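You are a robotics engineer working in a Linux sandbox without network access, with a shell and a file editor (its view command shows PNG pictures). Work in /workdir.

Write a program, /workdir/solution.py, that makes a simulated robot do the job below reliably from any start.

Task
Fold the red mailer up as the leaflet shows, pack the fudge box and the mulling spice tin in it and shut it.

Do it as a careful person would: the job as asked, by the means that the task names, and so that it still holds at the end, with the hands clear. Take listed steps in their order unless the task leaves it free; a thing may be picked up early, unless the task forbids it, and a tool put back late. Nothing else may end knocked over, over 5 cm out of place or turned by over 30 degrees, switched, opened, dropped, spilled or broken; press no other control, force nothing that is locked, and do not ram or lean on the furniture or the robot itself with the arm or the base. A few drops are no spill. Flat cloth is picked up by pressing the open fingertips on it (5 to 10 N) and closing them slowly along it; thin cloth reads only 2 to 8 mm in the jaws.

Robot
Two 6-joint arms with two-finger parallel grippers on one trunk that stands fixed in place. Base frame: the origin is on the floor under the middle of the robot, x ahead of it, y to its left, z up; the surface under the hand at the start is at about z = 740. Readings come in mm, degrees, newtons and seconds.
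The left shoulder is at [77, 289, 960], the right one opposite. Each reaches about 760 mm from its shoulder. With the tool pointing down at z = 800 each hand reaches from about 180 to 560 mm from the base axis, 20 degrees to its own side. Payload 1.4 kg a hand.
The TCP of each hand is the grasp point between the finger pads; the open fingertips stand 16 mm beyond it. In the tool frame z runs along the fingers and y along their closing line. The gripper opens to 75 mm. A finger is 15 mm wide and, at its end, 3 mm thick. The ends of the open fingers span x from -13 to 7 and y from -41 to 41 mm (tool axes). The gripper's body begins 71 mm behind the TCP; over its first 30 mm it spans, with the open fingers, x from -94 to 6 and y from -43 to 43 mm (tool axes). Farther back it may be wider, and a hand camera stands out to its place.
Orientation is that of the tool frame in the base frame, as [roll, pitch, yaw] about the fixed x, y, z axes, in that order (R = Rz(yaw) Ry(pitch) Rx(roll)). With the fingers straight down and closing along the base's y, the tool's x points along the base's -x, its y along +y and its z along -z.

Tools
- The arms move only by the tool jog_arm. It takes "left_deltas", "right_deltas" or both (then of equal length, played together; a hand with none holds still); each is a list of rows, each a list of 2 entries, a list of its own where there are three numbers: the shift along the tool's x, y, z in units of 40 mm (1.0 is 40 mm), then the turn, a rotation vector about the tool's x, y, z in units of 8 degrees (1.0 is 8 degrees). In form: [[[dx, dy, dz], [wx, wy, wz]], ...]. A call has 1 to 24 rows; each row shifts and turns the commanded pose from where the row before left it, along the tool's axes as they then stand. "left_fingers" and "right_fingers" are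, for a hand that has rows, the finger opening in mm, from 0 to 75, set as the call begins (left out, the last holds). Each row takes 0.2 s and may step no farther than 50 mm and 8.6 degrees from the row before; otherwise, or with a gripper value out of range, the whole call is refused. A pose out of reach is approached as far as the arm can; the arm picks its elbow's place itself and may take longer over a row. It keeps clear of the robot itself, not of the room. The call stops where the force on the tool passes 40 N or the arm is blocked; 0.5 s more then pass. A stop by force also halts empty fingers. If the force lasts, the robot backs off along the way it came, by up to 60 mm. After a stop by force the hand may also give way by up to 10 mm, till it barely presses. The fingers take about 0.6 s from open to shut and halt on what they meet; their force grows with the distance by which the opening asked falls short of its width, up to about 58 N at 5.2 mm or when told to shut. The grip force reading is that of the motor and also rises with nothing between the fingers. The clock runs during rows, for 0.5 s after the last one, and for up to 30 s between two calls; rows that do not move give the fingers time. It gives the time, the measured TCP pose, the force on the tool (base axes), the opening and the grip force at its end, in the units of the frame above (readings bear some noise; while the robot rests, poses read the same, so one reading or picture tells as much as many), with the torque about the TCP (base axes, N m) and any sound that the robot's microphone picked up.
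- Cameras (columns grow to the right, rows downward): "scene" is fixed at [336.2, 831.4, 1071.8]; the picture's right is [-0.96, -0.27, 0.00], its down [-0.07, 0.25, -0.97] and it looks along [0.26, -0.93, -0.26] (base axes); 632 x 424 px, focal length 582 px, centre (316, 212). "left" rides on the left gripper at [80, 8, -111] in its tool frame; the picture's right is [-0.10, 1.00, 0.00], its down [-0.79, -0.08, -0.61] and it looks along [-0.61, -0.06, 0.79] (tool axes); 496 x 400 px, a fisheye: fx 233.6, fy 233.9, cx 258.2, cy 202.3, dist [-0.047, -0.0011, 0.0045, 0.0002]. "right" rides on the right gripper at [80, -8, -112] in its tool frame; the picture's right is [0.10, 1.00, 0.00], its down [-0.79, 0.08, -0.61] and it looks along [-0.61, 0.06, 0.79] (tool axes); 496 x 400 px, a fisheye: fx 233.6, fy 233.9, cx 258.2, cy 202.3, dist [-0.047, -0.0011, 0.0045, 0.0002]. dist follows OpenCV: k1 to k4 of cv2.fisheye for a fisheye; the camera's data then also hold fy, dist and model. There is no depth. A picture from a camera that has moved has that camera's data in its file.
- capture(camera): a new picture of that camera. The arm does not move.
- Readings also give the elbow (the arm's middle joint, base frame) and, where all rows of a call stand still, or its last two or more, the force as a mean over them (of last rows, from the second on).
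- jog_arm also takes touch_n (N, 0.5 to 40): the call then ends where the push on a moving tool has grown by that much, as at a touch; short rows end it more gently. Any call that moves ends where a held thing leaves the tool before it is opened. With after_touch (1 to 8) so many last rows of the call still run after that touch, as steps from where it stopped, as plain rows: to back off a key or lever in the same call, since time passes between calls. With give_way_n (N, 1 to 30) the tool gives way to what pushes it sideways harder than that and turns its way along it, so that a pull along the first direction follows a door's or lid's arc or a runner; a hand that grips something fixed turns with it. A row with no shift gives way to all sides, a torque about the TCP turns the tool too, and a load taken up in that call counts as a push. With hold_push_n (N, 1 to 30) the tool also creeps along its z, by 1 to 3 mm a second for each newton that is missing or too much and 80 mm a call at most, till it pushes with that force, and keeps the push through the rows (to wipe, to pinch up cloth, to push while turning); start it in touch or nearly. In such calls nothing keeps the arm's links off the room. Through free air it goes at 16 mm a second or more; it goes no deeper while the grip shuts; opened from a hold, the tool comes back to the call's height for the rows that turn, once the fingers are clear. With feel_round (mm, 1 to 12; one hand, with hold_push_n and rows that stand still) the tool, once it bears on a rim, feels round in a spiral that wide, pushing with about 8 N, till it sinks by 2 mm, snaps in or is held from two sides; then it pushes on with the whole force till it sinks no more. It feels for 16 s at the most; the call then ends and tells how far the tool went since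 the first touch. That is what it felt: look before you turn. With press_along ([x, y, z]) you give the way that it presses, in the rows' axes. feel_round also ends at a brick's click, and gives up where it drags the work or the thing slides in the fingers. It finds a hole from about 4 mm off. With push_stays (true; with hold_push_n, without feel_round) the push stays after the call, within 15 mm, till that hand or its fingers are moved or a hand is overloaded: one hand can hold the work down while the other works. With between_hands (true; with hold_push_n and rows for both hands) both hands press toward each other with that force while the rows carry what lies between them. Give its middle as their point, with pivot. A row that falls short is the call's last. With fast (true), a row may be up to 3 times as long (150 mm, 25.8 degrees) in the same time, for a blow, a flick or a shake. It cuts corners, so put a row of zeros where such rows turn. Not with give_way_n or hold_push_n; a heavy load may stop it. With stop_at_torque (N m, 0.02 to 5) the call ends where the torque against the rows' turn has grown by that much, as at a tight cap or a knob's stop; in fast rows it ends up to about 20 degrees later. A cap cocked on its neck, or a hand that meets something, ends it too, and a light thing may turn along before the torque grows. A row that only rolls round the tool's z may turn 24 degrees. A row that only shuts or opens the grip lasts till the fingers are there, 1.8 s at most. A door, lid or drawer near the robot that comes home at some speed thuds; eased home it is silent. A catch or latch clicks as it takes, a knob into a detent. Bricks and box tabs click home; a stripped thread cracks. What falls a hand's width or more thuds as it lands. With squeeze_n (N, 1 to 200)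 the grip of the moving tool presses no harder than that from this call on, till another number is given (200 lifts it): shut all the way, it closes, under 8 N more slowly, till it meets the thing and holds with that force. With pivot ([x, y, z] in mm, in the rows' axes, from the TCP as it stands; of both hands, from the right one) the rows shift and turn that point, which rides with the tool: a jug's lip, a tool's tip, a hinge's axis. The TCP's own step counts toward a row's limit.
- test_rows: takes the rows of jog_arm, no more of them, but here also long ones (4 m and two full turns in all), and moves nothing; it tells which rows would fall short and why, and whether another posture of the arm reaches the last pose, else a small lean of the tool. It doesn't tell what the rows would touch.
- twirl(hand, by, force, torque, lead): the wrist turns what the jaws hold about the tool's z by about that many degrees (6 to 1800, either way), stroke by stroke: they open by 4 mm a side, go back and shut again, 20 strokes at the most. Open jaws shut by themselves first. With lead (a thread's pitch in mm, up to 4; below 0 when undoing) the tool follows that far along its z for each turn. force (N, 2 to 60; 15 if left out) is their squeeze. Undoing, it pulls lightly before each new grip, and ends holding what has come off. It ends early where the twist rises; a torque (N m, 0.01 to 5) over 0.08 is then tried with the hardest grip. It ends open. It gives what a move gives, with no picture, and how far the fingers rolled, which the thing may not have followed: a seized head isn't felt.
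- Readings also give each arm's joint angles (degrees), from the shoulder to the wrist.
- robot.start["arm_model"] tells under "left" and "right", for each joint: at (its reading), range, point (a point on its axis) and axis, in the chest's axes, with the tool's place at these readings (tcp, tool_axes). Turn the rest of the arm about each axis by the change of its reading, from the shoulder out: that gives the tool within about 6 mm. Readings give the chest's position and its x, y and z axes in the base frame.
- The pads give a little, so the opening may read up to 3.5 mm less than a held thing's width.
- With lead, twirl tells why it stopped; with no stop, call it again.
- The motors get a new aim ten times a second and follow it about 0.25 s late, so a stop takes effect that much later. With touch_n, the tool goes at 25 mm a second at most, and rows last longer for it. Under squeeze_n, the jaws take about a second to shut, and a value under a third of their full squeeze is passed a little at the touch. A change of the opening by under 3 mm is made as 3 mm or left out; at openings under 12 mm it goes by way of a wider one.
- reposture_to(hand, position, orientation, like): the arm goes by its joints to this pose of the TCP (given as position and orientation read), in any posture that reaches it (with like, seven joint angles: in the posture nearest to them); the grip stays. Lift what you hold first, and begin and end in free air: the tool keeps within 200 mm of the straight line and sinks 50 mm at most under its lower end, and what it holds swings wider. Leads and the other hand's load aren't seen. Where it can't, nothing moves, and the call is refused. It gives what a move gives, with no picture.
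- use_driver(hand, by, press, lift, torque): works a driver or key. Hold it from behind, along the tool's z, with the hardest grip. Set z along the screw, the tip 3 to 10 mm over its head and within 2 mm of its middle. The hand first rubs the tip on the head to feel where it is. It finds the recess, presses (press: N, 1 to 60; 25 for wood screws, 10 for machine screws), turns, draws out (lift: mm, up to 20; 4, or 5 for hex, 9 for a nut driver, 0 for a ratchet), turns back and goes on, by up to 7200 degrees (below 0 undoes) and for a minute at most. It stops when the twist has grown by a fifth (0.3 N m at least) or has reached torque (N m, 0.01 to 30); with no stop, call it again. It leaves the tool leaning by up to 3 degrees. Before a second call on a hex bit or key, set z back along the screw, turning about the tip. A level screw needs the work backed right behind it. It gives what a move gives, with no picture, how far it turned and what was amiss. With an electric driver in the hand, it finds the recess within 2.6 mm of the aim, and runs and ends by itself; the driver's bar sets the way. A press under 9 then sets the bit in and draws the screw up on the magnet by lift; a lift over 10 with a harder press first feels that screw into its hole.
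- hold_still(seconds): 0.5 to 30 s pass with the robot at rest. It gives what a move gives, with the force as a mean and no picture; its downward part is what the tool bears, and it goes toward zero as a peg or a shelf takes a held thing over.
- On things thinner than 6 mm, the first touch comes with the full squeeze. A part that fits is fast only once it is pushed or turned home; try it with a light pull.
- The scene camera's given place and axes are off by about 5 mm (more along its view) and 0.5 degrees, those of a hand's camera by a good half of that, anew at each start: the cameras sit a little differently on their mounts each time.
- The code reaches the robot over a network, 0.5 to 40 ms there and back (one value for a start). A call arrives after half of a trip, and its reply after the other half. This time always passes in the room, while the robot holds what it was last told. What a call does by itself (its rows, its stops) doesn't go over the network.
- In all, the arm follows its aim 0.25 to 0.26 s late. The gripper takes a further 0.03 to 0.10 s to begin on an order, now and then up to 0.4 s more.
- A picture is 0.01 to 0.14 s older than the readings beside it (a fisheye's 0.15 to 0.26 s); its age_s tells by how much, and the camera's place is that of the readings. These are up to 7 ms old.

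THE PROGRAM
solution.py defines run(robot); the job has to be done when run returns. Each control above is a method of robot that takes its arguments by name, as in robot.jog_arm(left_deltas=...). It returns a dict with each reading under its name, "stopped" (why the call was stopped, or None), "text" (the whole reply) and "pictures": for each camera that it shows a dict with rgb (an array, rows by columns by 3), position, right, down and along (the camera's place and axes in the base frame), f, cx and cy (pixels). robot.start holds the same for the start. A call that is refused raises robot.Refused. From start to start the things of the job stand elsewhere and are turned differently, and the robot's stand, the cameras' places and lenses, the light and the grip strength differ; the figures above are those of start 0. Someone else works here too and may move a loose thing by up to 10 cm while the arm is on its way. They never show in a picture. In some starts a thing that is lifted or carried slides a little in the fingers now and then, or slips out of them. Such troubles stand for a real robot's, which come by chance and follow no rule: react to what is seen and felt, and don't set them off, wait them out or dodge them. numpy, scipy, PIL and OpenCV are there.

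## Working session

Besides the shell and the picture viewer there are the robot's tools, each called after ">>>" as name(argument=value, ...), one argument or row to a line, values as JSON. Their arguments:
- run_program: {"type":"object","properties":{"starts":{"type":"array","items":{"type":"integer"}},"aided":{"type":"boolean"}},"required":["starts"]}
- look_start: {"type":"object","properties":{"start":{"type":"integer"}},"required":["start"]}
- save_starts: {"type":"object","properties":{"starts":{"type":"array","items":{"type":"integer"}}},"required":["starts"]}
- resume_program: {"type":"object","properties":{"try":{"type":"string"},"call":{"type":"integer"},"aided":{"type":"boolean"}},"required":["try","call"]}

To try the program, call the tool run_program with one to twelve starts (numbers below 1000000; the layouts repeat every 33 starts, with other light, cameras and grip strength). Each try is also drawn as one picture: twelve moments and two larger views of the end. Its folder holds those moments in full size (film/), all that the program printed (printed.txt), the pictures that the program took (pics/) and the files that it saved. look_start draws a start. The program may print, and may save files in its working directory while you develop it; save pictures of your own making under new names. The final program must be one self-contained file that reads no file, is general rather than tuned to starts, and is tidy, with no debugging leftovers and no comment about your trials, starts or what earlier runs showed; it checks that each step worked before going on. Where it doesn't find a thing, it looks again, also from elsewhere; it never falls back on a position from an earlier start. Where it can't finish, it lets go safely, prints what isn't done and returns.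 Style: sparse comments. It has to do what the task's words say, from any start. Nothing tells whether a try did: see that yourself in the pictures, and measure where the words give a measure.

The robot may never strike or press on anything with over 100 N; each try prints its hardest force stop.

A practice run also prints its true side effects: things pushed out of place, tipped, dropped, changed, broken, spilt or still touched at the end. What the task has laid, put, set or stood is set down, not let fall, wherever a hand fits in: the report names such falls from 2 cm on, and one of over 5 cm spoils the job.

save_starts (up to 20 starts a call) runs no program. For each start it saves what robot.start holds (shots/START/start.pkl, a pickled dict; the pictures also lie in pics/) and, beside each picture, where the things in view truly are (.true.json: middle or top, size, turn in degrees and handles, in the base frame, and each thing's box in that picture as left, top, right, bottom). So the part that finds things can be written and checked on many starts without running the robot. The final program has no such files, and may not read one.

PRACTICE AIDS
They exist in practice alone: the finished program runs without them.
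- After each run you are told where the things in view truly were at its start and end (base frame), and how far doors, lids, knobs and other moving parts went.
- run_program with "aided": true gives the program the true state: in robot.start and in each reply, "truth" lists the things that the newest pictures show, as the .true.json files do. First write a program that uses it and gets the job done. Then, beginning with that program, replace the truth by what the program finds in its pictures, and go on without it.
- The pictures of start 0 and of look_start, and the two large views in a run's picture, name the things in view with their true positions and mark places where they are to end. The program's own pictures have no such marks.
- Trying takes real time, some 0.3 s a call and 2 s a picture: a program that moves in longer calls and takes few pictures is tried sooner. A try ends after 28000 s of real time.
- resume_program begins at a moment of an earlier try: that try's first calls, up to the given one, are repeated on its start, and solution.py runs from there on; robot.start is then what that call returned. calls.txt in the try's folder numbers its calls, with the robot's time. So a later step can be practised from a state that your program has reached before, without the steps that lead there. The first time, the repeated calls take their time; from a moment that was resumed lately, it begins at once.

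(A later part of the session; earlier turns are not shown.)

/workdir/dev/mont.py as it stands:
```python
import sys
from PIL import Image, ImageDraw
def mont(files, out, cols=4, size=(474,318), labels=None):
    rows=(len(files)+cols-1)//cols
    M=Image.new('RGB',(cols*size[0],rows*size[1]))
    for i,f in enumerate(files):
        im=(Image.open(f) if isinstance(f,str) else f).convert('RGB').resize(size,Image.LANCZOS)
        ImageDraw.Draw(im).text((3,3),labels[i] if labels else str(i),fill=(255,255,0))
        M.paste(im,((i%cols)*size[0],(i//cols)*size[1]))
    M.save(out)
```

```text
truly, parts that move: red mailer left wall top turns from 90 (shut) to 0 (open) degrees: 0 at the start, 0 to 98.1 on the way, 90.6 at the end; red mailer left inner wall turns from 90 (shut) to 0 (open) degrees: 0 at the start, 0 to 100.2 on the way, 88.7 at the end; red mailer left outer wall turns from 90 (shut) to 0 (open) degrees: -0 at the start, -0 to 90.4 on the way, 89.6 at the end; red mailer left back ear turns from 90 (shut) to 0 (open) degrees: 0 at the start, -76.9 to 159.8 on the way, 89.5 at the end; red mailer left front ear turns from 90 (shut) to 0 (open) degrees: -0 at the start, -3.8 to 172 on the way, 89.5 at the end; red mailer left lid wing turns from 90 (shut) to 0 (open) degrees: 0 at the start, 0 to 172 on the way, 94.9 at the end; red mailer back wall turns from 90 (shut) to 0 (open) degrees: -0 at the start, -0 to 160.9 on the way, 91.2 at the end; red mailer front wall turns from 90 (shut) to 0 (open) degrees: 0 at the start, 0 to 138.4 on the way, 89.2 at the end
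The mailer is folded, packed and shut.

start 124: the program ran to its end; ended at 791 s after 465 calls; force stops 0; side effects: none; picture: runs/089_start124/film.png
truly, at the start (base frame, mm): red mailer middle [390.0, -30.0, 741.0], turned -142.0 degrees; fudge box middle [333.0, 250.0, 749.0], turned 141.0 degrees; red mailer inside top [393.0, -33.0, 743.0], turned -142.0 degrees; mulling spice tin middle [439.0, -365.0, 749.0], turned 174.0 degrees; red mailer front wall middle [337.0, 40.0, 741.0], turned to 0.0 degrees (shut 90.0, open 0.0); red mailer left front ear middle [429.0, 109.0, 741.0], turned to -0.0 degrees (shut 90.0, open 0.0); red mailer right front ear middle [246.0, -31.0, 741.0], turned to -0.0 degrees (shut 90.0, open 0.0); red mailer left outer wall middle [489.0, 47.0, 741.0], turned to -0.0 degrees (shut 90.0, open 0.0); red mailer left wall top middle [517.0, 68.0, 741.0], turned to 0.0 degrees (shut 90.0, open 0.0); red mailer right outer wall middle [291.0, -106.0, 741.0], turned to -0.0 degrees (shut 90.0, open 0.0); red mailer left inner wall middle [544.0, 89.0, 741.0], turned to 0.0 degrees (shut 90.0, open 0.0); red mailer right wall top middle [263.0, -127.0, 741.0], turned to 0.0 degrees (shut 90.0, open 0.0); red mailer back wall middle [444.0, -99.0, 741.0], turned to -0.0 degrees (shut 90.0, open 0.0); red mailer left back ear middle [534.0, -28.0, 741.0], turned to 0.0 degrees (shut 90.0, open 0.0); red mailer right inner wall middle [236.0, -148.0, 741.0], turned to 0.0 degrees (shut 90.0, open 0.0); red mailer right back ear middle [352.0, -168.0, 741.0], turned to 0.0 degrees (shut 90.0, open 0.0)
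truly, at the end (base frame, mm): red mailer middle [390.0, -9.0, 741.0], turned -90.0 degrees; fudge box middle [395.0, -15.0, 752.0], turned 91.0 degrees; red mailer inside top [394.0, -9.0, 743.0], turned -90.0 degrees; mulling spice tin middle [393.0, -13.0, 770.0], turned -90.0 degrees; red mailer right wall top middle [390.0, -99.0, 805.0], turned to 90.0 degrees (shut 90.0, open 0.0); red mailer right front ear middle [359.0, -99.0, 772.0], turned to 89.5 degrees (shut 90.0, open 0.0); red mailer right outer wall middle [390.0, -103.0, 773.0], turned to 89.6 degrees (shut 90.0, open 0.0); red mailer left wall top middle [390.0, 81.0, 805.0], turned to 90.2 degrees (shut 90.0, open 0.0); red mailer right inner wall middle [390.0, -96.0, 774.0], turned to 89.3 degrees (shut 90.0, open 0.0); red mailer right lid wing middle [391.0, -90.0, 779.0], turned to 93.7 degrees (shut 90.0, open 0.0); red mailer left outer wall middle [390.0, 84.0, 773.0], turned to 89.6 degrees (shut 90.0, open 0.0); red mailer left inner wall middle [390.0, 77.0, 773.0], turned to 89.1 degrees (shut 90.0, open 0.0); red mailer left lid wing middle [391.0, 71.0, 779.0], turned to 94.7 degrees (shut 90.0, open 0.0); red mailer front wall middle [334.0, -9.0, 773.0], turned to 89.2 degrees (shut 90.0, open 0.0); red mailer lid middle [391.0, -9.0, 802.0], turned to 91.2 degrees (shut 90.0, open 0.0); red mailer tuck flap middle [337.0, -9.0, 772.0], turned to 88.4 degrees (shut 90.0, open 0.0)
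truly, parts that move: red mailer front wall turns from 90 (shut) to 0 (open) degrees: 0 at the start, 0 to 141.7 on the way, 89.2 at the end; red mailer left front ear turns from 90 (shut) to 0 (open) degrees: -0 at the start, -8.5 to 172 on the way, 89.5 at the end; red mailer right front ear turns from 90 (shut) to 0 (open) degrees: -0 at the start, -8.5 to 172 on the way, 89.5 at the end; red mailer left outer wall turns from 90 (shut) to 0 (open) degrees: -0 at the start, -0 to 90.4 on the way, 89.6 at the end; red mailer left wall top turns from 90 (shut) to 0 (open) degrees: 0 at the start, -0.1 to 98.1 on the way, 90.2 at the end; red mailer right outer wall turns from 90 (shut) to 0 (open) degrees: -0 at the start, -0 to 90.4 on the way, 89.6 at the end; red mailer left inner wall turns from 90 (shut) to 0 (open) degrees: 0 at the start, 0 to 110 on the way, 89.1 at the end; red mailer right wall top turns from 90 (shut) to 0 (open) degrees: 0 at the start, -0.1 to 99.3 on the way, 90 at the end
The mailer is folded, packed and shut.

start 126: the program ran to its end; ended at 730 s after 424 calls; force stops 0; side effects: none; picture: runs/089_start126/film.png
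truly, at the start (base frame, mm): red mailer middle [426.0, -223.0, 741.0], turned -36.0 degrees; fudge box middle [364.0, 112.0, 749.0], turned 7.0 degrees; red mailer inside top [428.0, -220.0, 743.0], turned -36.0 degrees; mulling spice tin middle [390.0, -452.0, 749.0], turned 145.0 degrees; red mailer left inner wall middle [269.0, -109.0, 741.0], turned to 0.0 degrees (shut 90.0, open 0.0); red mailer left wall top middle [297.0, -129.0, 741.0], turned to 0.0 degrees (shut 90.0, open 0.0); red mailer left back ear middle [384.0, -86.0, 741.0], turned to 0.0 degrees (shut 90.0, open 0.0); red mailer left outer wall middle [325.0, -150.0, 741.0], turned to -0.0 degrees (shut 90.0, open 0.0); red mailer left lid wing middle [444.0, -20.0, 741.0], turned to 0.0 degrees (shut 90.0, open 0.0); red mailer left front ear middle [282.0, -225.0, 741.0], turned to -0.0 degrees (shut 90.0, open 0.0); red mailer front wall middle [374.0, -294.0, 741.0], turned to 0.0 degrees (shut 90.0, open 0.0); red mailer back wall middle [478.0, -152.0, 741.0], turned to -0.0 degrees (shut 90.0, open 0.0); red mailer lid middle [529.0, -83.0, 741.0], turned to -0.0 degrees (shut 90.0, open 0.0); red mailer right front ear middle [468.0, -361.0, 741.0], turned to -0.0 degrees (shut 90.0, open 0.0); red mailer tuck flap middle [578.0, -16.0, 741.0], turned to -0.0 degrees (shut 90.0, open 0.0); red mailer right outer wall middle [527.0, -297.0, 741.0], turned to -0.0 degrees (shut 90.0, open 0.0)
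truly, at the end (base frame, mm): red mailer middle [409.0, -3.0, 741.0], turned -91.0 degrees; fudge box middle [409.0, -2.0, 752.0], turned -90.0 degrees; red mailer inside top [413.0, -3.0, 743.0], turned -91.0 degrees; mulling spice tin middle [408.0, -3.0, 770.0], turned -91.0 degrees; red mailer right wall top middle [407.0, -93.0, 804.0], turned to 91.1 degrees (shut 90.0, open 0.0); red mailer right front ear middle [375.0, -92.0, 772.0], turned to 89.5 degrees (shut 90.0, open 0.0); red mailer right outer wall middle [407.0, -96.0, 773.0], turned to 89.6 degrees (shut 90.0, open 0.0); red mailer left wall top middle [410.0, 88.0, 804.0], turned to 90.5 degrees (shut 90.0, open 0.0); red mailer right inner wall middle [407.0, -89.0, 773.0], turned to 88.2 degrees (shut 90.0, open 0.0); red mailer left outer wall middle [410.0, 91.0, 773.0], turned to 89.6 degrees (shut 90.0, open 0.0); red mailer left inner wall middle [410.0, 84.0, 773.0], turned to 88.9 degrees (shut 90.0, open 0.0); red mailer left lid wing middle [411.0, 78.0, 779.0], turned to 94.6 degrees (shut 90.0, open 0.0); red mailer lid middle [409.0, -3.0, 802.0], turned to 91.2 degrees (shut 90.0, open 0.0); red mailer front wall middle [352.0, -2.0, 773.0], turned to 89.2 degrees (shut 90.0, open 0.0); red mailer tuck flap middle [355.0, -2.0, 772.0], turned to 88.4 degrees (shut 90.0, open 0.0); red mailer back wall middle [465.0, -4.0, 773.0], turned to 91.2 degrees (shut 90.0, open 0.0)
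truly, parts that move: red mailer left inner wall turns from 90 (shut) to 0 (open) degrees: 0 at the start, 0 to 108 on the way, 88.9 at the end; red mailer left wall top turns from 90 (shut) to 0 (open) degrees: 0 at the start, 0 to 95.4 on the way, 90.5 at the end; red mailer left back ear turns from 90 (shut) to 0 (open) degrees: 0 at the start, -75.6 to 158.6 on the way, 89.5 at the end; red mailer left outer wall turns from 90 (shut) to 0 (open) degrees: -0 at the start, -0 to 90.4 on the way, 89.6 at the end; red mailer left lid wing turns from 90 (shut) to 0 (open) degrees: 0 at the start, 0 to 172 on the way, 94.6 at the end; red mailer left front ear turns from 90 (shut) to 0 (open) degrees: -0 at the start, -7.6 to 172 on the way, 89.5 at the end; red mailer front wall turns from 90 (shut) to 0 (open) degrees: 0 at the start, 0 to 141.2 on the way, 89.2 at the end; red mailer back wall turns from 90 (shut) to 0 (open) degrees: -0 at the start, -0 to 160.5 on the way, 91.2 at the end
The mailer is folded, packed and shut.

start 128: the program ran to its end; ended at 804 s after 480 calls; force stops 0; side effects: none; picture: runs/089_start128/film.png
truly, at the start (base frame, mm): red mailer middle [555.0, 67.0, 741.0], turned 75.0 degrees; fudge box middle [550.0, 338.0, 749.0], turned 59.0 degrees; red mailer inside top [551.0, 68.0, 743.0], turned 75.0 degrees; mulling spice tin middle [697.0, -209.0, 749.0], turned 117.0 degrees; red mailer right lid wing middle [414.0, 214.0, 741.0], turned to 0.0 degrees (shut 90.0, open 0.0)
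truly, at the end (base frame, mm): red mailer middle [392.0, 5.0, 741.0], turned -91.0 degrees; fudge box middle [395.0, 0.0, 752.0], turned -91.0 degrees; red mailer inside top [396.0, 5.0, 743.0], turned -91.0 degrees; mulling spice tin middle [393.0, 1.0, 770.0], turned 90.0 degrees; red mailer left wall top middle [393.0, 96.0, 804.0], turned to 91.4 degrees (shut 90.0, open 0.0); red mailer right wall top middle [391.0, -85.0, 805.0], turned to 90.3 degrees (shut 90.0, open 0.0); red mailer left outer wall middle [393.0, 99.0, 773.0], turned to 89.6 degrees (shut 90.0, open 0.0); red mailer right outer wall middle [391.0, -88.0, 773.0], turned to 89.6 degrees (shut 90.0, open 0.0); red mailer left inner wall middle [393.0, 92.0, 773.0], turned to 88.0 degrees (shut 90.0, open 0.0); red mailer right inner wall middle [391.0, -81.0, 773.0], turned to 89.1 degrees (shut 90.0, open 0.0); red mailer left lid wing middle [394.0, 86.0, 779.0], turned to 94.4 degrees (shut 90.0, open 0.0); red mailer front wall middle [335.0, 6.0, 773.0], turned to 89.2 degrees (shut 90.0, open 0.0); red mailer lid middle [392.0, 5.0, 802.0], turned to 91.2 degrees (shut 90.0, open 0.0); red mailer tuck flap middle [338.0, 6.0, 772.0], turned to 88.4 degrees (shut 90.0, open 0.0); red mailer back wall middle [448.0, 5.0, 773.0], turned to 91.2 degrees (shut 90.0, open 0.0)
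truly, parts that move: red mailer right lid wing turns from 90 (shut) to 0 (open) degrees: 0 at the start, -1.6 to 172 on the way, 94.9 at the end; red mailer tuck flap turns from 90 (shut) to 0 (open) degrees: -0 at the start, -0.4 to 119.7 on the way, 88.4 at the end; red mailer right back ear turns from 90 (shut) to 0 (open) degrees: 0 at the start, -75.9 to 171.9 on the way, 89.5 at the end; red mailer lid turns from 90 (shut) to 0 (open) degrees: -0 at the start, -30.9 to 91.2 on the way, 91.2 at the end; red mailer back wall turns from 90 (shut) to 0 (open) degrees: -0 at the start, -0 to 160.6 on the way, 91.2 at the end; red mailer right inner wall turns from 90 (shut) to 0 (open) degrees: 0 at the start, 0 to 100 on the way, 89.1 at the end; red mailer right wall top turns from 90 (shut) to 0 (open) degrees: 0 at the start, 0 to 99.3 on the way, 90.3 at the end; red mailer right outer wall turns from 90 (shut) to 0 (open) degrees: -0 at the start, -0 to 90.4 on the way, 89.6 at the end
The mailer is folded, packed and shut.

start 129: the program ran to its end; ended at 678 s after 396 calls; force stops 0; side effects: none; picture: runs/089_start129/film.png
truly, at the start (base frame, mm): red mailer middle [363.0, -114.0, 741.0], turned 26.0 degrees; fudge box middle [442.0, 259.0, 749.0], turned 31.0 degrees; red mailer inside top [361.0, -111.0, 743.0], turned 26.0 degrees; mulling spice tin middle [499.0, -446.0, 749.0], turned -73.0 degrees; red mailer lid middle [286.0, 42.0, 741.0], turned to -0.0 degrees (shut 90.0, open 0.0); red mailer tuck flap middle [250.0, 117.0, 741.0], turned to -0.0 degrees (shut 90.0, open 0.0); red mailer left lid wing middle [191.0, -4.0, 741.0], turned to 0.0 degrees (shut 90.0, open 0.0); red mailer back wall middle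 [324.0, -35.0, 741.0], turned to -0.0 degrees (shut 90.0, open 0.0); red mailer right lid wing middle [381.0, 89.0, 741.0], turned to 0.0 degrees (shut 90.0, open 0.0); red mailer left back ear middle [221.0, -87.0, 741.0], turned to 0.0 degrees (shut 90.0, open 0.0); red mailer right back ear middle [428.0, 14.0, 741.0], turned to 0.0 degrees (shut 90.0, open 0.0); red mailer left outer wall middle [250.0, -169.0, 741.0], turned to -0.0 degrees (shut 90.0, open 0.0); red mailer right outer wall middle [475.0, -60.0, 741.0], turned to -0.0 degrees (shut 90.0, open 0.0); red mailer left wall top middle [219.0, -185.0, 741.0], turned to -0.0 degrees (shut 90.0, open 0.0); red mailer left front ear middle [298.0, -243.0, 741.0], turned to -0.0 degrees (shut 90.0, open 0.0); red mailer right wall top middle [506.0, -44.0, 741.0], turned to 0.0 degrees (shut 90.0, open 0.0)
truly, at the end (base frame, mm): red mailer middle [399.0, 3.0, 741.0], turned -90.0 degrees; fudge box middle [401.0, 1.0, 752.0], turned -89.0 degrees; red mailer inside top [403.0, 3.0, 743.0], turned -90.0 degrees; mulling spice tin middle [397.0, 3.0, 770.0], turned 89.0 degrees; red mailer right wall top middle [399.0, -87.0, 805.0], turned to 90.3 degrees (shut 90.0, open 0.0); red mailer left wall top middle [399.0, 93.0, 805.0], turned to 89.5 degrees (shut 90.0, open 0.0); red mailer right outer wall middle [399.0, -91.0, 773.0], turned to 89.6 degrees (shut 90.0, open 0.0); red mailer right inner wall middle [399.0, -84.0, 773.0], turned to 89.1 degrees (shut 90.0, open 0.0); red mailer left outer wall middle [399.0, 96.0, 773.0], turned to 89.6 degrees (shut 90.0, open 0.0); red mailer right lid wing middle [400.0, -77.0, 779.0], turned to 95.0 degrees (shut 90.0, open 0.0); red mailer left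 inner wall middle [399.0, 89.0, 774.0], turned to 89.9 degrees (shut 90.0, open 0.0); red mailer left lid wing middle [400.0, 83.0, 779.0], turned to 93.6 degrees (shut 90.0, open 0.0); red mailer front wall middle [342.0, 3.0, 773.0], turned to 89.2 degrees (shut 90.0, open 0.0); red mailer tuck flap middle [345.0, 3.0, 772.0], turned to 88.3 degrees (shut 90.0, open 0.0); red mailer lid middle [400.0, 3.0, 802.0], turned to 91.3 degrees (shut 90.0, open 0.0); red mailer back wall middle [455.0, 3.0, 773.0], turned to 91.1 degrees (shut 90.0, open 0.0)
truly, parts that move: red mailer lid turns from 90 (shut) to 0 (open) degrees: -0 at the start, -33.2 to 91.3 on the way, 91.3 at the end; red mailer tuck flap turns from 90 (shut) to 0 (open) degrees: -0 at the start, -0.3 to 112.9 on the way, 88.3 at the end; red mailer left lid wing turns from 90 (shut) to 0 (open) degrees: 0 at the start, 0 to 172 on the way, 93.6 at the end; red mailer back wall turns from 90 (shut) to 0 (open) degrees: -0 at the start, -0 to 161 on the way, 91.1 at the end; red mailer right lid wing turns from 90 (shut) to 0 (open) degrees: 0 at the start, 0 to 172 on the way, 95 at the end; red mailer left back ear turns from 90 (shut) to 0 (open) degrees: 0 at the start, -77.3 to 160.2 on the way, 89.5 at the end; red mailer right back ear turns from 90 (shut) to 0 (open) degrees: 0 at the start, -77.3 to 169.9 on the way, 89.5 at the end; red mailer left outer wall turns from 90 (shut) to 0 (open) degrees: -0 at the start, -0 to 90.4 on the way, 89.6 at the end
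The mailer is folded, packed and shut.

start 100: the program ran to its end; ended at 689 s after 395 calls; force stops 0; side effects: none; picture: runs/089_start100/film.png
truly, at the start (base frame, mm): red mailer middle [428.0, 37.0, 741.0], turned -15.0 degrees; fudge box middle [311.0, 364.0, 749.0], turned -174.0 degrees; red mailer inside top [429.0, 41.0, 743.0], turned -15.0 degrees; mulling spice tin middle [390.0, -237.0, 749.0], turned -66.0 degrees; red mailer left front ear middle [294.0, -16.0, 741.0], turned to -0.0 degrees (shut 90.0, open 0.0); red mailer front wall middle [405.0, -48.0, 741.0], turned to 0.0 degrees (shut 90.0, open 0.0); red mailer left outer wall middle [307.0, 70.0, 741.0], turned to -0.0 degrees (shut 90.0, open 0.0); red mailer left wall top middle [274.0, 79.0, 741.0], turned to 0.0 degrees (shut 90.0, open 0.0); red mailer left inner wall middle [241.0, 88.0, 741.0], turned to 0.0 degrees (shut 90.0, open 0.0); red mailer left back ear middle [340.0, 151.0, 741.0], turned to 0.0 degrees (shut 90.0, open 0.0); red mailer left lid wing middle [373.0, 233.0, 741.0], turned to 0.0 degrees (shut 90.0, open 0.0); red mailer back wall middle [451.0, 122.0, 741.0], turned to -0.0 degrees (shut 90.0, open 0.0); red mailer lid middle [474.0, 205.0, 741.0], turned to -0.0 degrees (shut 90.0, open 0.0); red mailer right front ear middle [516.0, -77.0, 741.0], turned to -0.0 degrees (shut 90.0, open 0.0); red mailer right outer wall middle [549.0, 4.0, 741.0], turned to -0.0 degrees (shut 90.0, open 0.0); red mailer tuck flap middle [496.0, 285.0, 741.0], turned to -0.0 degrees (shut 90.0, open 0.0)
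truly, at the end (base frame, mm): red mailer middle [386.0, -5.0, 741.0], turned -91.0 degrees; fudge box middle [391.0, -9.0, 752.0], turned 89.0 degrees; red mailer inside top [390.0, -5.0, 743.0], turned -91.0 degrees; mulling spice tin middle [389.0, -15.0, 770.0], turned 89.0 degrees; red mailer right wall top middle [385.0, -95.0, 805.0], turned to 89.8 degrees (shut 90.0, open 0.0); red mailer right outer wall middle [385.0, -99.0, 773.0], turned to 89.6 degrees (shut 90.0, open 0.0); red mailer left wall top middle [388.0, 85.0, 805.0], turned to 89.8 degrees (shut 90.0, open 0.0); red mailer right inner wall middle [385.0, -91.0, 774.0], turned to 89.6 degrees (shut 90.0, open 0.0); red mailer left outer wall middle [388.0, 89.0, 773.0], turned to 89.6 degrees (shut 90.0, open 0.0); red mailer left inner wall middle [388.0, 81.0, 774.0], turned to 89.6 degrees (shut 90.0, open 0.0); red mailer left lid wing middle [389.0, 75.0, 779.0], turned to 95.5 degrees (shut 90.0, open 0.0); red mailer lid middle [387.0, -5.0, 802.0], turned to 91.2 degrees (shut 90.0, open 0.0); red mailer front wall middle [329.0, -4.0, 773.0], turned to 89.2 degrees (shut 90.0, open 0.0); red mailer tuck flap middle [332.0, -4.0, 772.0], turned to 88.4 degrees (shut 90.0, open 0.0); red mailer back wall middle [442.0, -6.0, 773.0], turned to 91.2 degrees (shut 90.0, open 0.0)
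truly, parts that move: red mailer left front ear turns from 90 (shut) to 0 (open) degrees: -0 at the start, -10.8 to 172 on the way, 89.5 at the end; red mailer front wall turns from 90 (shut) to 0 (open) degrees: 0 at the start, 0 to 142.7 on the way, 89.2 at the end; red mailer left outer wall turns from 90 (shut) to 0 (open) degrees: -0 at the start, -0 to 90.4 on the way, 89.6 at the end; red mailer left wall top turns from 90 (shut) to 0 (open) degrees: 0 at the start, 0 to 99 on the way, 89.8 at the end; red mailer left inner wall turns from 90 (shut) to 0 (open) degrees: 0 at the start, 0 to 109.9 on the way, 89.6 at the end; red mailer left back ear turns from 90 (shut) to 0 (open) degrees: 0 at the start, -78 to 161.8 on the way, 89.5 at the end; red mailer left lid wing turns from 90 (shut) to 0 (open) degrees: 0 at the start, 0 to 172 on the way, 95.5 at the end; red mailer back wall turns from 90 (shut) to 0 (open) degrees: -0 at the start, -0 to 161.2 on the way, 91.2 at the end
The mailer is folded, packed and shut.

start 119: the program ran to its end; ended at 732 s after 436 calls; force stops 1, the hardest at 40 N; side effects: none; picture: runs/089_start119/film.png
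truly, at the start (base frame, mm): red mailer middle [409.0, 15.0, 741.0], turned -121.0 degrees; fudge box middle [673.0, 166.0, 749.0], turned 125.0 degrees; red mailer inside top [413.0, 13.0, 743.0], turned -121.0 degrees; mulling spice tin middle [547.0, -276.0, 749.0], turned -19.0 degrees; red mailer left front ear middle [395.0, 158.0, 741.0], turned to -0.0 degrees (shut 90.0, open 0.0); red mailer right inner wall middle [308.0, -151.0, 741.0], turned to 0.0 degrees (shut 90.0, open 0.0); red mailer right wall top middle [326.0, -122.0, 741.0], turned to 0.0 degrees (shut 90.0, open 0.0); red mailer left inner wall middle [510.0, 181.0, 741.0], turned to 0.0 degrees (shut 90.0, open 0.0); red mailer left wall top middle [492.0, 152.0, 741.0], turned to 0.0 degrees (shut 90.0, open 0.0)
truly, at the end (base frame, mm): red mailer middle [397.0, 0.0, 741.0], turned -92.0 degrees; fudge box middle [401.0, -7.0, 752.0], turned 89.0 degrees; red mailer inside top [401.0, 0.0, 743.0], turned -92.0 degrees; mulling spice tin middle [398.0, -7.0, 770.0], turned 89.0 degrees; red mailer left wall top middle [400.0, 90.0, 804.0], turned to 92.0 degrees (shut 90.0, open 0.0); red mailer right wall top middle [394.0, -90.0, 804.0], turned to 91.4 degrees (shut 90.0, open 0.0); red mailer left outer wall middle [400.0, 93.0, 773.0], turned to 89.6 degrees (shut 90.0, open 0.0); red mailer right outer wall middle [394.0, -94.0, 773.0], turned to 89.6 degrees (shut 90.0, open 0.0); red mailer left inner wall middle [400.0, 86.0, 773.0], turned to 87.4 degrees (shut 90.0, open 0.0); red mailer right inner wall middle [394.0, -87.0, 773.0], turned to 88.0 degrees (shut 90.0, open 0.0); red mailer left lid wing middle [400.0, 80.0, 779.0], turned to 94.6 degrees (shut 90.0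, open 0.0); red mailer front wall middle [340.0, 2.0, 773.0], turned to 89.2 degrees (shut 90.0, open 0.0); red mailer tuck flap middle [343.0, 1.0, 772.0], turned to 88.3 degrees (shut 90.0, open 0.0); red mailer lid middle [397.0, 0.0, 802.0], turned to 91.2 degrees (shut 90.0, open 0.0); red mailer back wall middle [453.0, -2.0, 773.0], turned to 91.2 degrees (shut 90.0, open 0.0)
truly, parts that move: red mailer left front ear turns from 90 (shut) to 0 (open) degrees: -0 at the start, -8.8 to 172 on the way, 89.5 at the end; red mailer right inner wall turns from 90 (shut) to 0 (open) degrees: 0 at the start, 0 to 100.3 on the way, 88 at the end; red mailer right wall top turns from 90 (shut) to 0 (open) degrees: 0 at the start, 0 to 99.2 on the way, 91.4 at the end; red mailer left inner wall turns from 90 (shut) to 0 (open) degrees: 0 at the start, 0 to 106.1 on the way, 87.4 at the end; red mailer left wall top turns from 90 (shut) to 0 (open) degrees: 0 at the start, 0 to 98.3 on the way, 92 at the end; red mailer left outer wall turns from 90 (shut) to 0 (open) degrees: -0 at the start, -0.4 to 90.4 on the way, 89.6 at the end; red mailer front wall turns from 90 (shut) to 0 (open) degrees: 0 at the start, 0 to 141.8 on the way, 89.2 at the end; red mailer left back ear turns from 90 (shut) to 0 (open) degrees: 0 at the start, -77.2 to 159.9 on the way, 89.5 at the end
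The mailer is folded, packed and shut.
```

View /workdir/runs/089_start109/film.png

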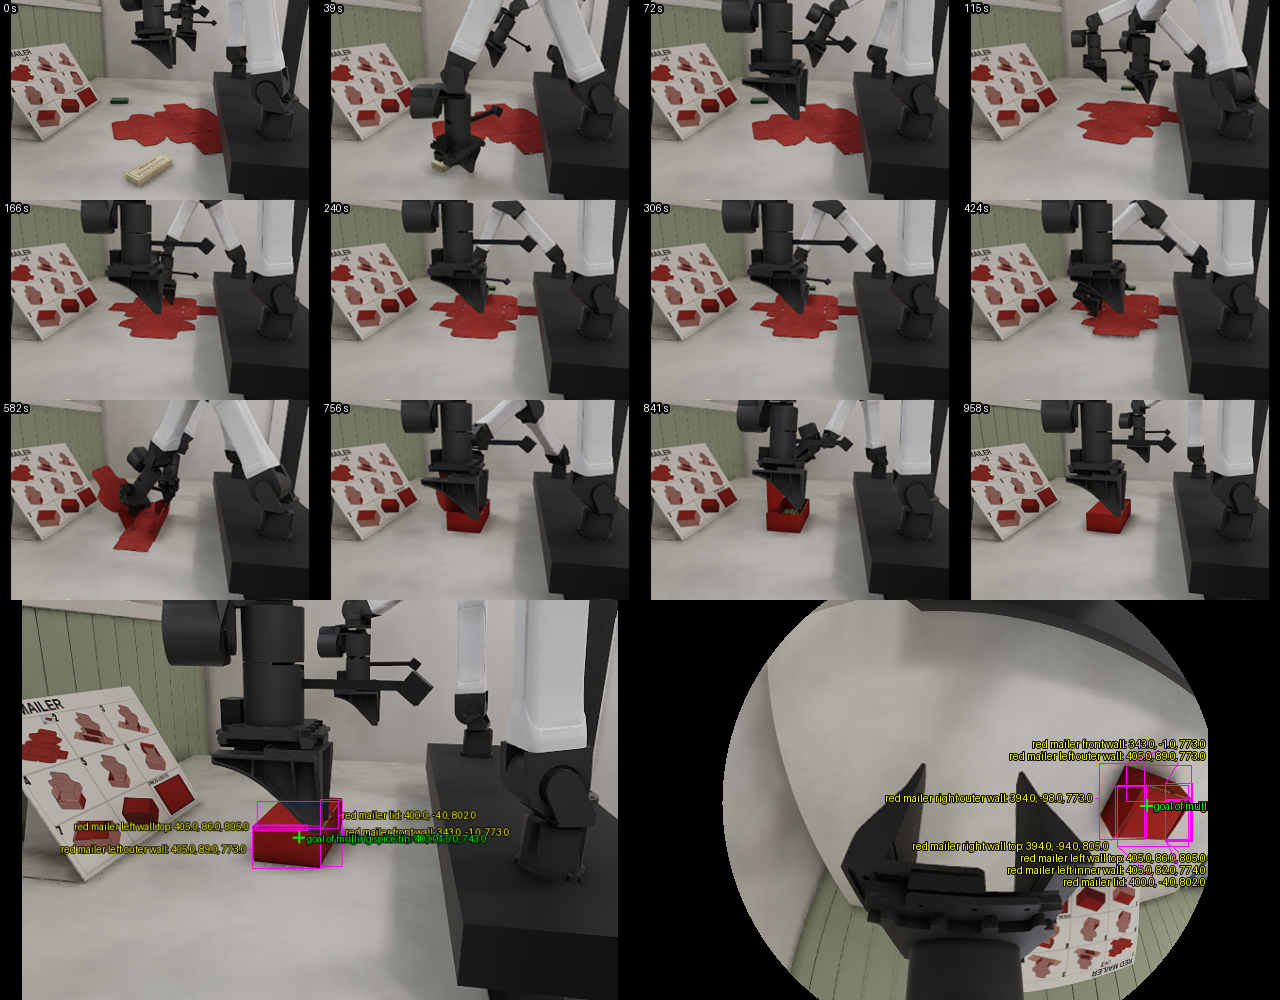

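```bash
cd /workdir
cp solution.py bak/solution_089.py; ls runs/089_start109 runs/089_start109/film; ls runs/089_start109/pics | wc -l; head -c 1500 runs/089_start109/calls.txt; grep -n -i "stop\|left the\|thud" runs/089_start*/calls.txt | cut -c1-260 | head -30
```

```text
runs/089_start109:
calls.txt
film
film.png
pics
printed.txt
solution.py

runs/089_start109/film:
00_0s.png
01_39s.png
02_72s.png
03_115s.png
04_166s.png
05_240s.png
06_306s.png
07_424s.png
08_582s.png
09_756s.png
10_841s.png
11_958s.png
188
1 0.0 s capture
2 2.9 s capture
3 5.1 s jog_arm
4 6.5 s jog_arm
5 9.2 s jog_arm
6 9.2 s capture
7 12.7 s jog_arm
8 12.7 s capture
9 16.5 s jog_arm
10 16.6 s capture
11 19.7 s jog_arm
12 19.7 s capture
13 23.1 s jog_arm
14 23.1 s capture
15 27.0 s jog_arm
16 27.0 s capture
17 30.4 s jog_arm
18 30.4 s capture
19 32.3 s jog_arm
20 38.9 s jog_arm
21 40.8 s jog_arm
22 41.9 s jog_arm
23 42.9 s jog_arm
24 42.9 s capture
25 48.5 s jog_arm
26 52.8 s jog_arm
27 52.8 s capture
28 55.1 s jog_arm
29 59.4 s jog_arm
30 64.7 s jog_arm
31 65.9 s jog_arm
32 67.6 s jog_arm
33 68.7 s jog_arm
34 69.6 s jog_arm
35 69.7 s capture
36 71.8 s jog_arm
37 74.4 s jog_arm
38 74.4 s capture
39 76.2 s jog_arm
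40 80.3 s jog_arm
41 83.9 s jog_arm
42 85.0 s jog_arm
43 86.7 s jog_arm
44 87.8 s jog_arm
45 88.8 s jog_arm
46 88.8 s capture
47 90.8 s jog_arm
48 93.0 s jog_arm
49 95.2 s jog_arm
50 95.2 s capture
51 96.8 s jog_arm
52 97.7 s jog_arm
53 101.7 s jog_arm
54 102.4 s reposture_to
55 103.1 s reposture_to
56 104.8 s jog_arm
57 104.8 s capture
58 105.1 s capture
59 106.6 s jog_arm
60 108.5 s jog_arm
61 108.5 s capture
62 110.2 s jog_arm
63 111.1 s jog_arm
64 113.6 s jog_arm
65 115.4 s jog_arm
66 115.4 s capture
67 115.5 s capture
68 116.8 s jog_arm
69 118.1 s jog_arm
70 118.1 s capture
71 119.8 s jog_arm
72 120.7 s jog_arm
73 122.4 s jog_arm
74 124.1 s jog_arm
75 124.1 s capture
76 124.3 s capture
77 127.2 s jog_arm
78 129.3 s jog_arm
79 129.3 s capture
80 130.5 s jog_arm
81 131.2 s jog_arm
82 132.3 s jog_arm
```

```bash
cd /workdir && awk '$4=="capture"{printf "%s:%s ", $1,$2}' runs/089_start109/calls.txt | fold -w 200; echo; ls runs/089_start109/pics | grep -v json | tr '\n' ' ' | fold -w 200; echo; cat dev/v.py; cat runs/089_start109/printed.txt
```

```text
1:0.0 2:2.9 6:9.2 8:12.7 10:16.6 12:19.7 14:23.1 16:27.0 18:30.4 24:42.9 27:52.8 35:69.7 38:74.4 46:88.8 50:95.2 57:104.8 58:105.1 61:108.5 66:115.4 67:115.5 70:118.1 75:124.1 76:124.3 79:129.3 88:148
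.4 90:152.6 102:172.9 104:176.4 119:202.4 123:210.6 138:236.1 142:244.3 155:268.4 159:276.5 174:302.1 178:310.3 193:336.3 197:344.4 212:370.7 217:381.6 219:384.8 234:410.8 238:419.0 251:443.6 253:448.
0 265:468.9 267:472.4 269:473.9 282:490.7 285:496.3 298:518.2 306:530.6 311:543.0 313:545.5 316:553.0 322:565.1 324:566.3 331:576.6 336:588.0 338:591.3 341:599.0 345:604.6 350:611.9 352:613.0 357:618.
0 375:646.6 381:659.2 386:667.6 391:672.6 410:701.1 417:712.0 430:734.7 433:742.0 444:762.8 447:772.2 455:786.2 461:797.8 468:814.1 486:843.8 494:865.8 501:878.6 519:904.5 527:922.5 529:923.5 536:931.
6 538:933.0 540:934.5 542:935.7 544:936.9 555:953.1 556:953.9 
000_left.png 000_right.png 000_scene.png 001_left.png 002_right.png 007_left.png 010_left.png 012_left.png 015_right.png 017_right.png 020_right.png 022_left.png 030_left.png 034_left.png 044_left.png
 048_right.png 058_right.png 063_right.png 071_right.png 072_left.png 076_right.png 082_right.png 083_left.png 086_right.png 092_right.png 093_left.png 097_right.png 108_right.png 110_right.png 124_ri
ght.png 127_right.png 144_left.png 148_right.png 165_left.png 170_right.png 184_left.png 189_right.png 205_left.png 210_right.png 226_left.png 231_right.png 247_left.png 253_right.png 255_right.png 27
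1_left.png 275_right.png 289_left.png 292_left.png 304_right.png 307_right.png 309_left.png 322_right.png 325_right.png 339_left.png 348_right.png 353_right.png 355_right.png 359_right.png 365_right.p
ng 367_right.png 374_left.png 380_left.png 382_left.png 385_left.png 389_left.png 394_left.png 397_left.png 402_left.png 421_left.png 427_left.png 432_right.png 437_right.png 457_right.png 464_left.pn
g 478_left.png 481_right.png 493_right.png 496_left.png 504_right.png 511_right.png 518_left.png 537_left.png 545_left.png 552_right.png 571_right.png 579_right.png 581_right.png 588_right.png 591_rig
ht.png 593_right.png 595_right.png 597_right.png 608_right.png 609_right.png 
import sys,glob,os
sys.path.insert(0,'/workdir/dev')
from mont import mont
from PIL import Image
# usage: v.py run tag1 tag2 ... [crop=l,t,r,b] [cols=n] [w=px]
a=sys.argv[1:]; o=dict(x.split('=') for x in a if '=' in x); a=[x for x in a if '=' not in x]
runs=sorted(glob.glob('/workdir/runs/*'))
d=runs[-1] if a[0]=='-' else [r for r in runs if os.path.basename(r).startswith(a[0])][-1]
fs=[]
for t in a[1:]: fs+=sorted(glob.glob(f'{d}/{t}_*.png') or glob.glob(f'{d}/{t}.png') or glob.glob(f'{d}/{t}'),key=os.path.getmtime)
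ims=[]
for f in fs:
    im=Image.open(f).convert('RGB')
    if 'crop' in o and im.size[0]>600: im=im.crop(tuple(map(int,o['crop'].split(','))))
    if 'hcrop' in o and im.size[0]==496: im=im.crop(tuple(map(int,o['hcrop'].split(','))))
    ims.append(im.point(lambda v:int(255*(v/255)**.75)))
w=int(o.get('w',520)); cols=min(int(o.get('cols',3)),len(ims))
mont(ims,'/workdir/dev/a.png',cols,(w,int(w*ims[0].size[1]/ims[0].size[0])),[os.path.basename(f)[:-4] for f in fs])
The mailer is folded, packed and shut.
```

```bash
cd /workdir && python dev/v.py 089_start109 pics/144_left.png pics/165_left.png pics/184_left.png pics/205_left.png pics/226_left.png pics/247_left.png pics/253_right.png pics/271_left.png pics/478_left.png pics/481_right.png pics/504_right.png pics/609_right.png cols=4 w=400
```

```text
(no output)
```

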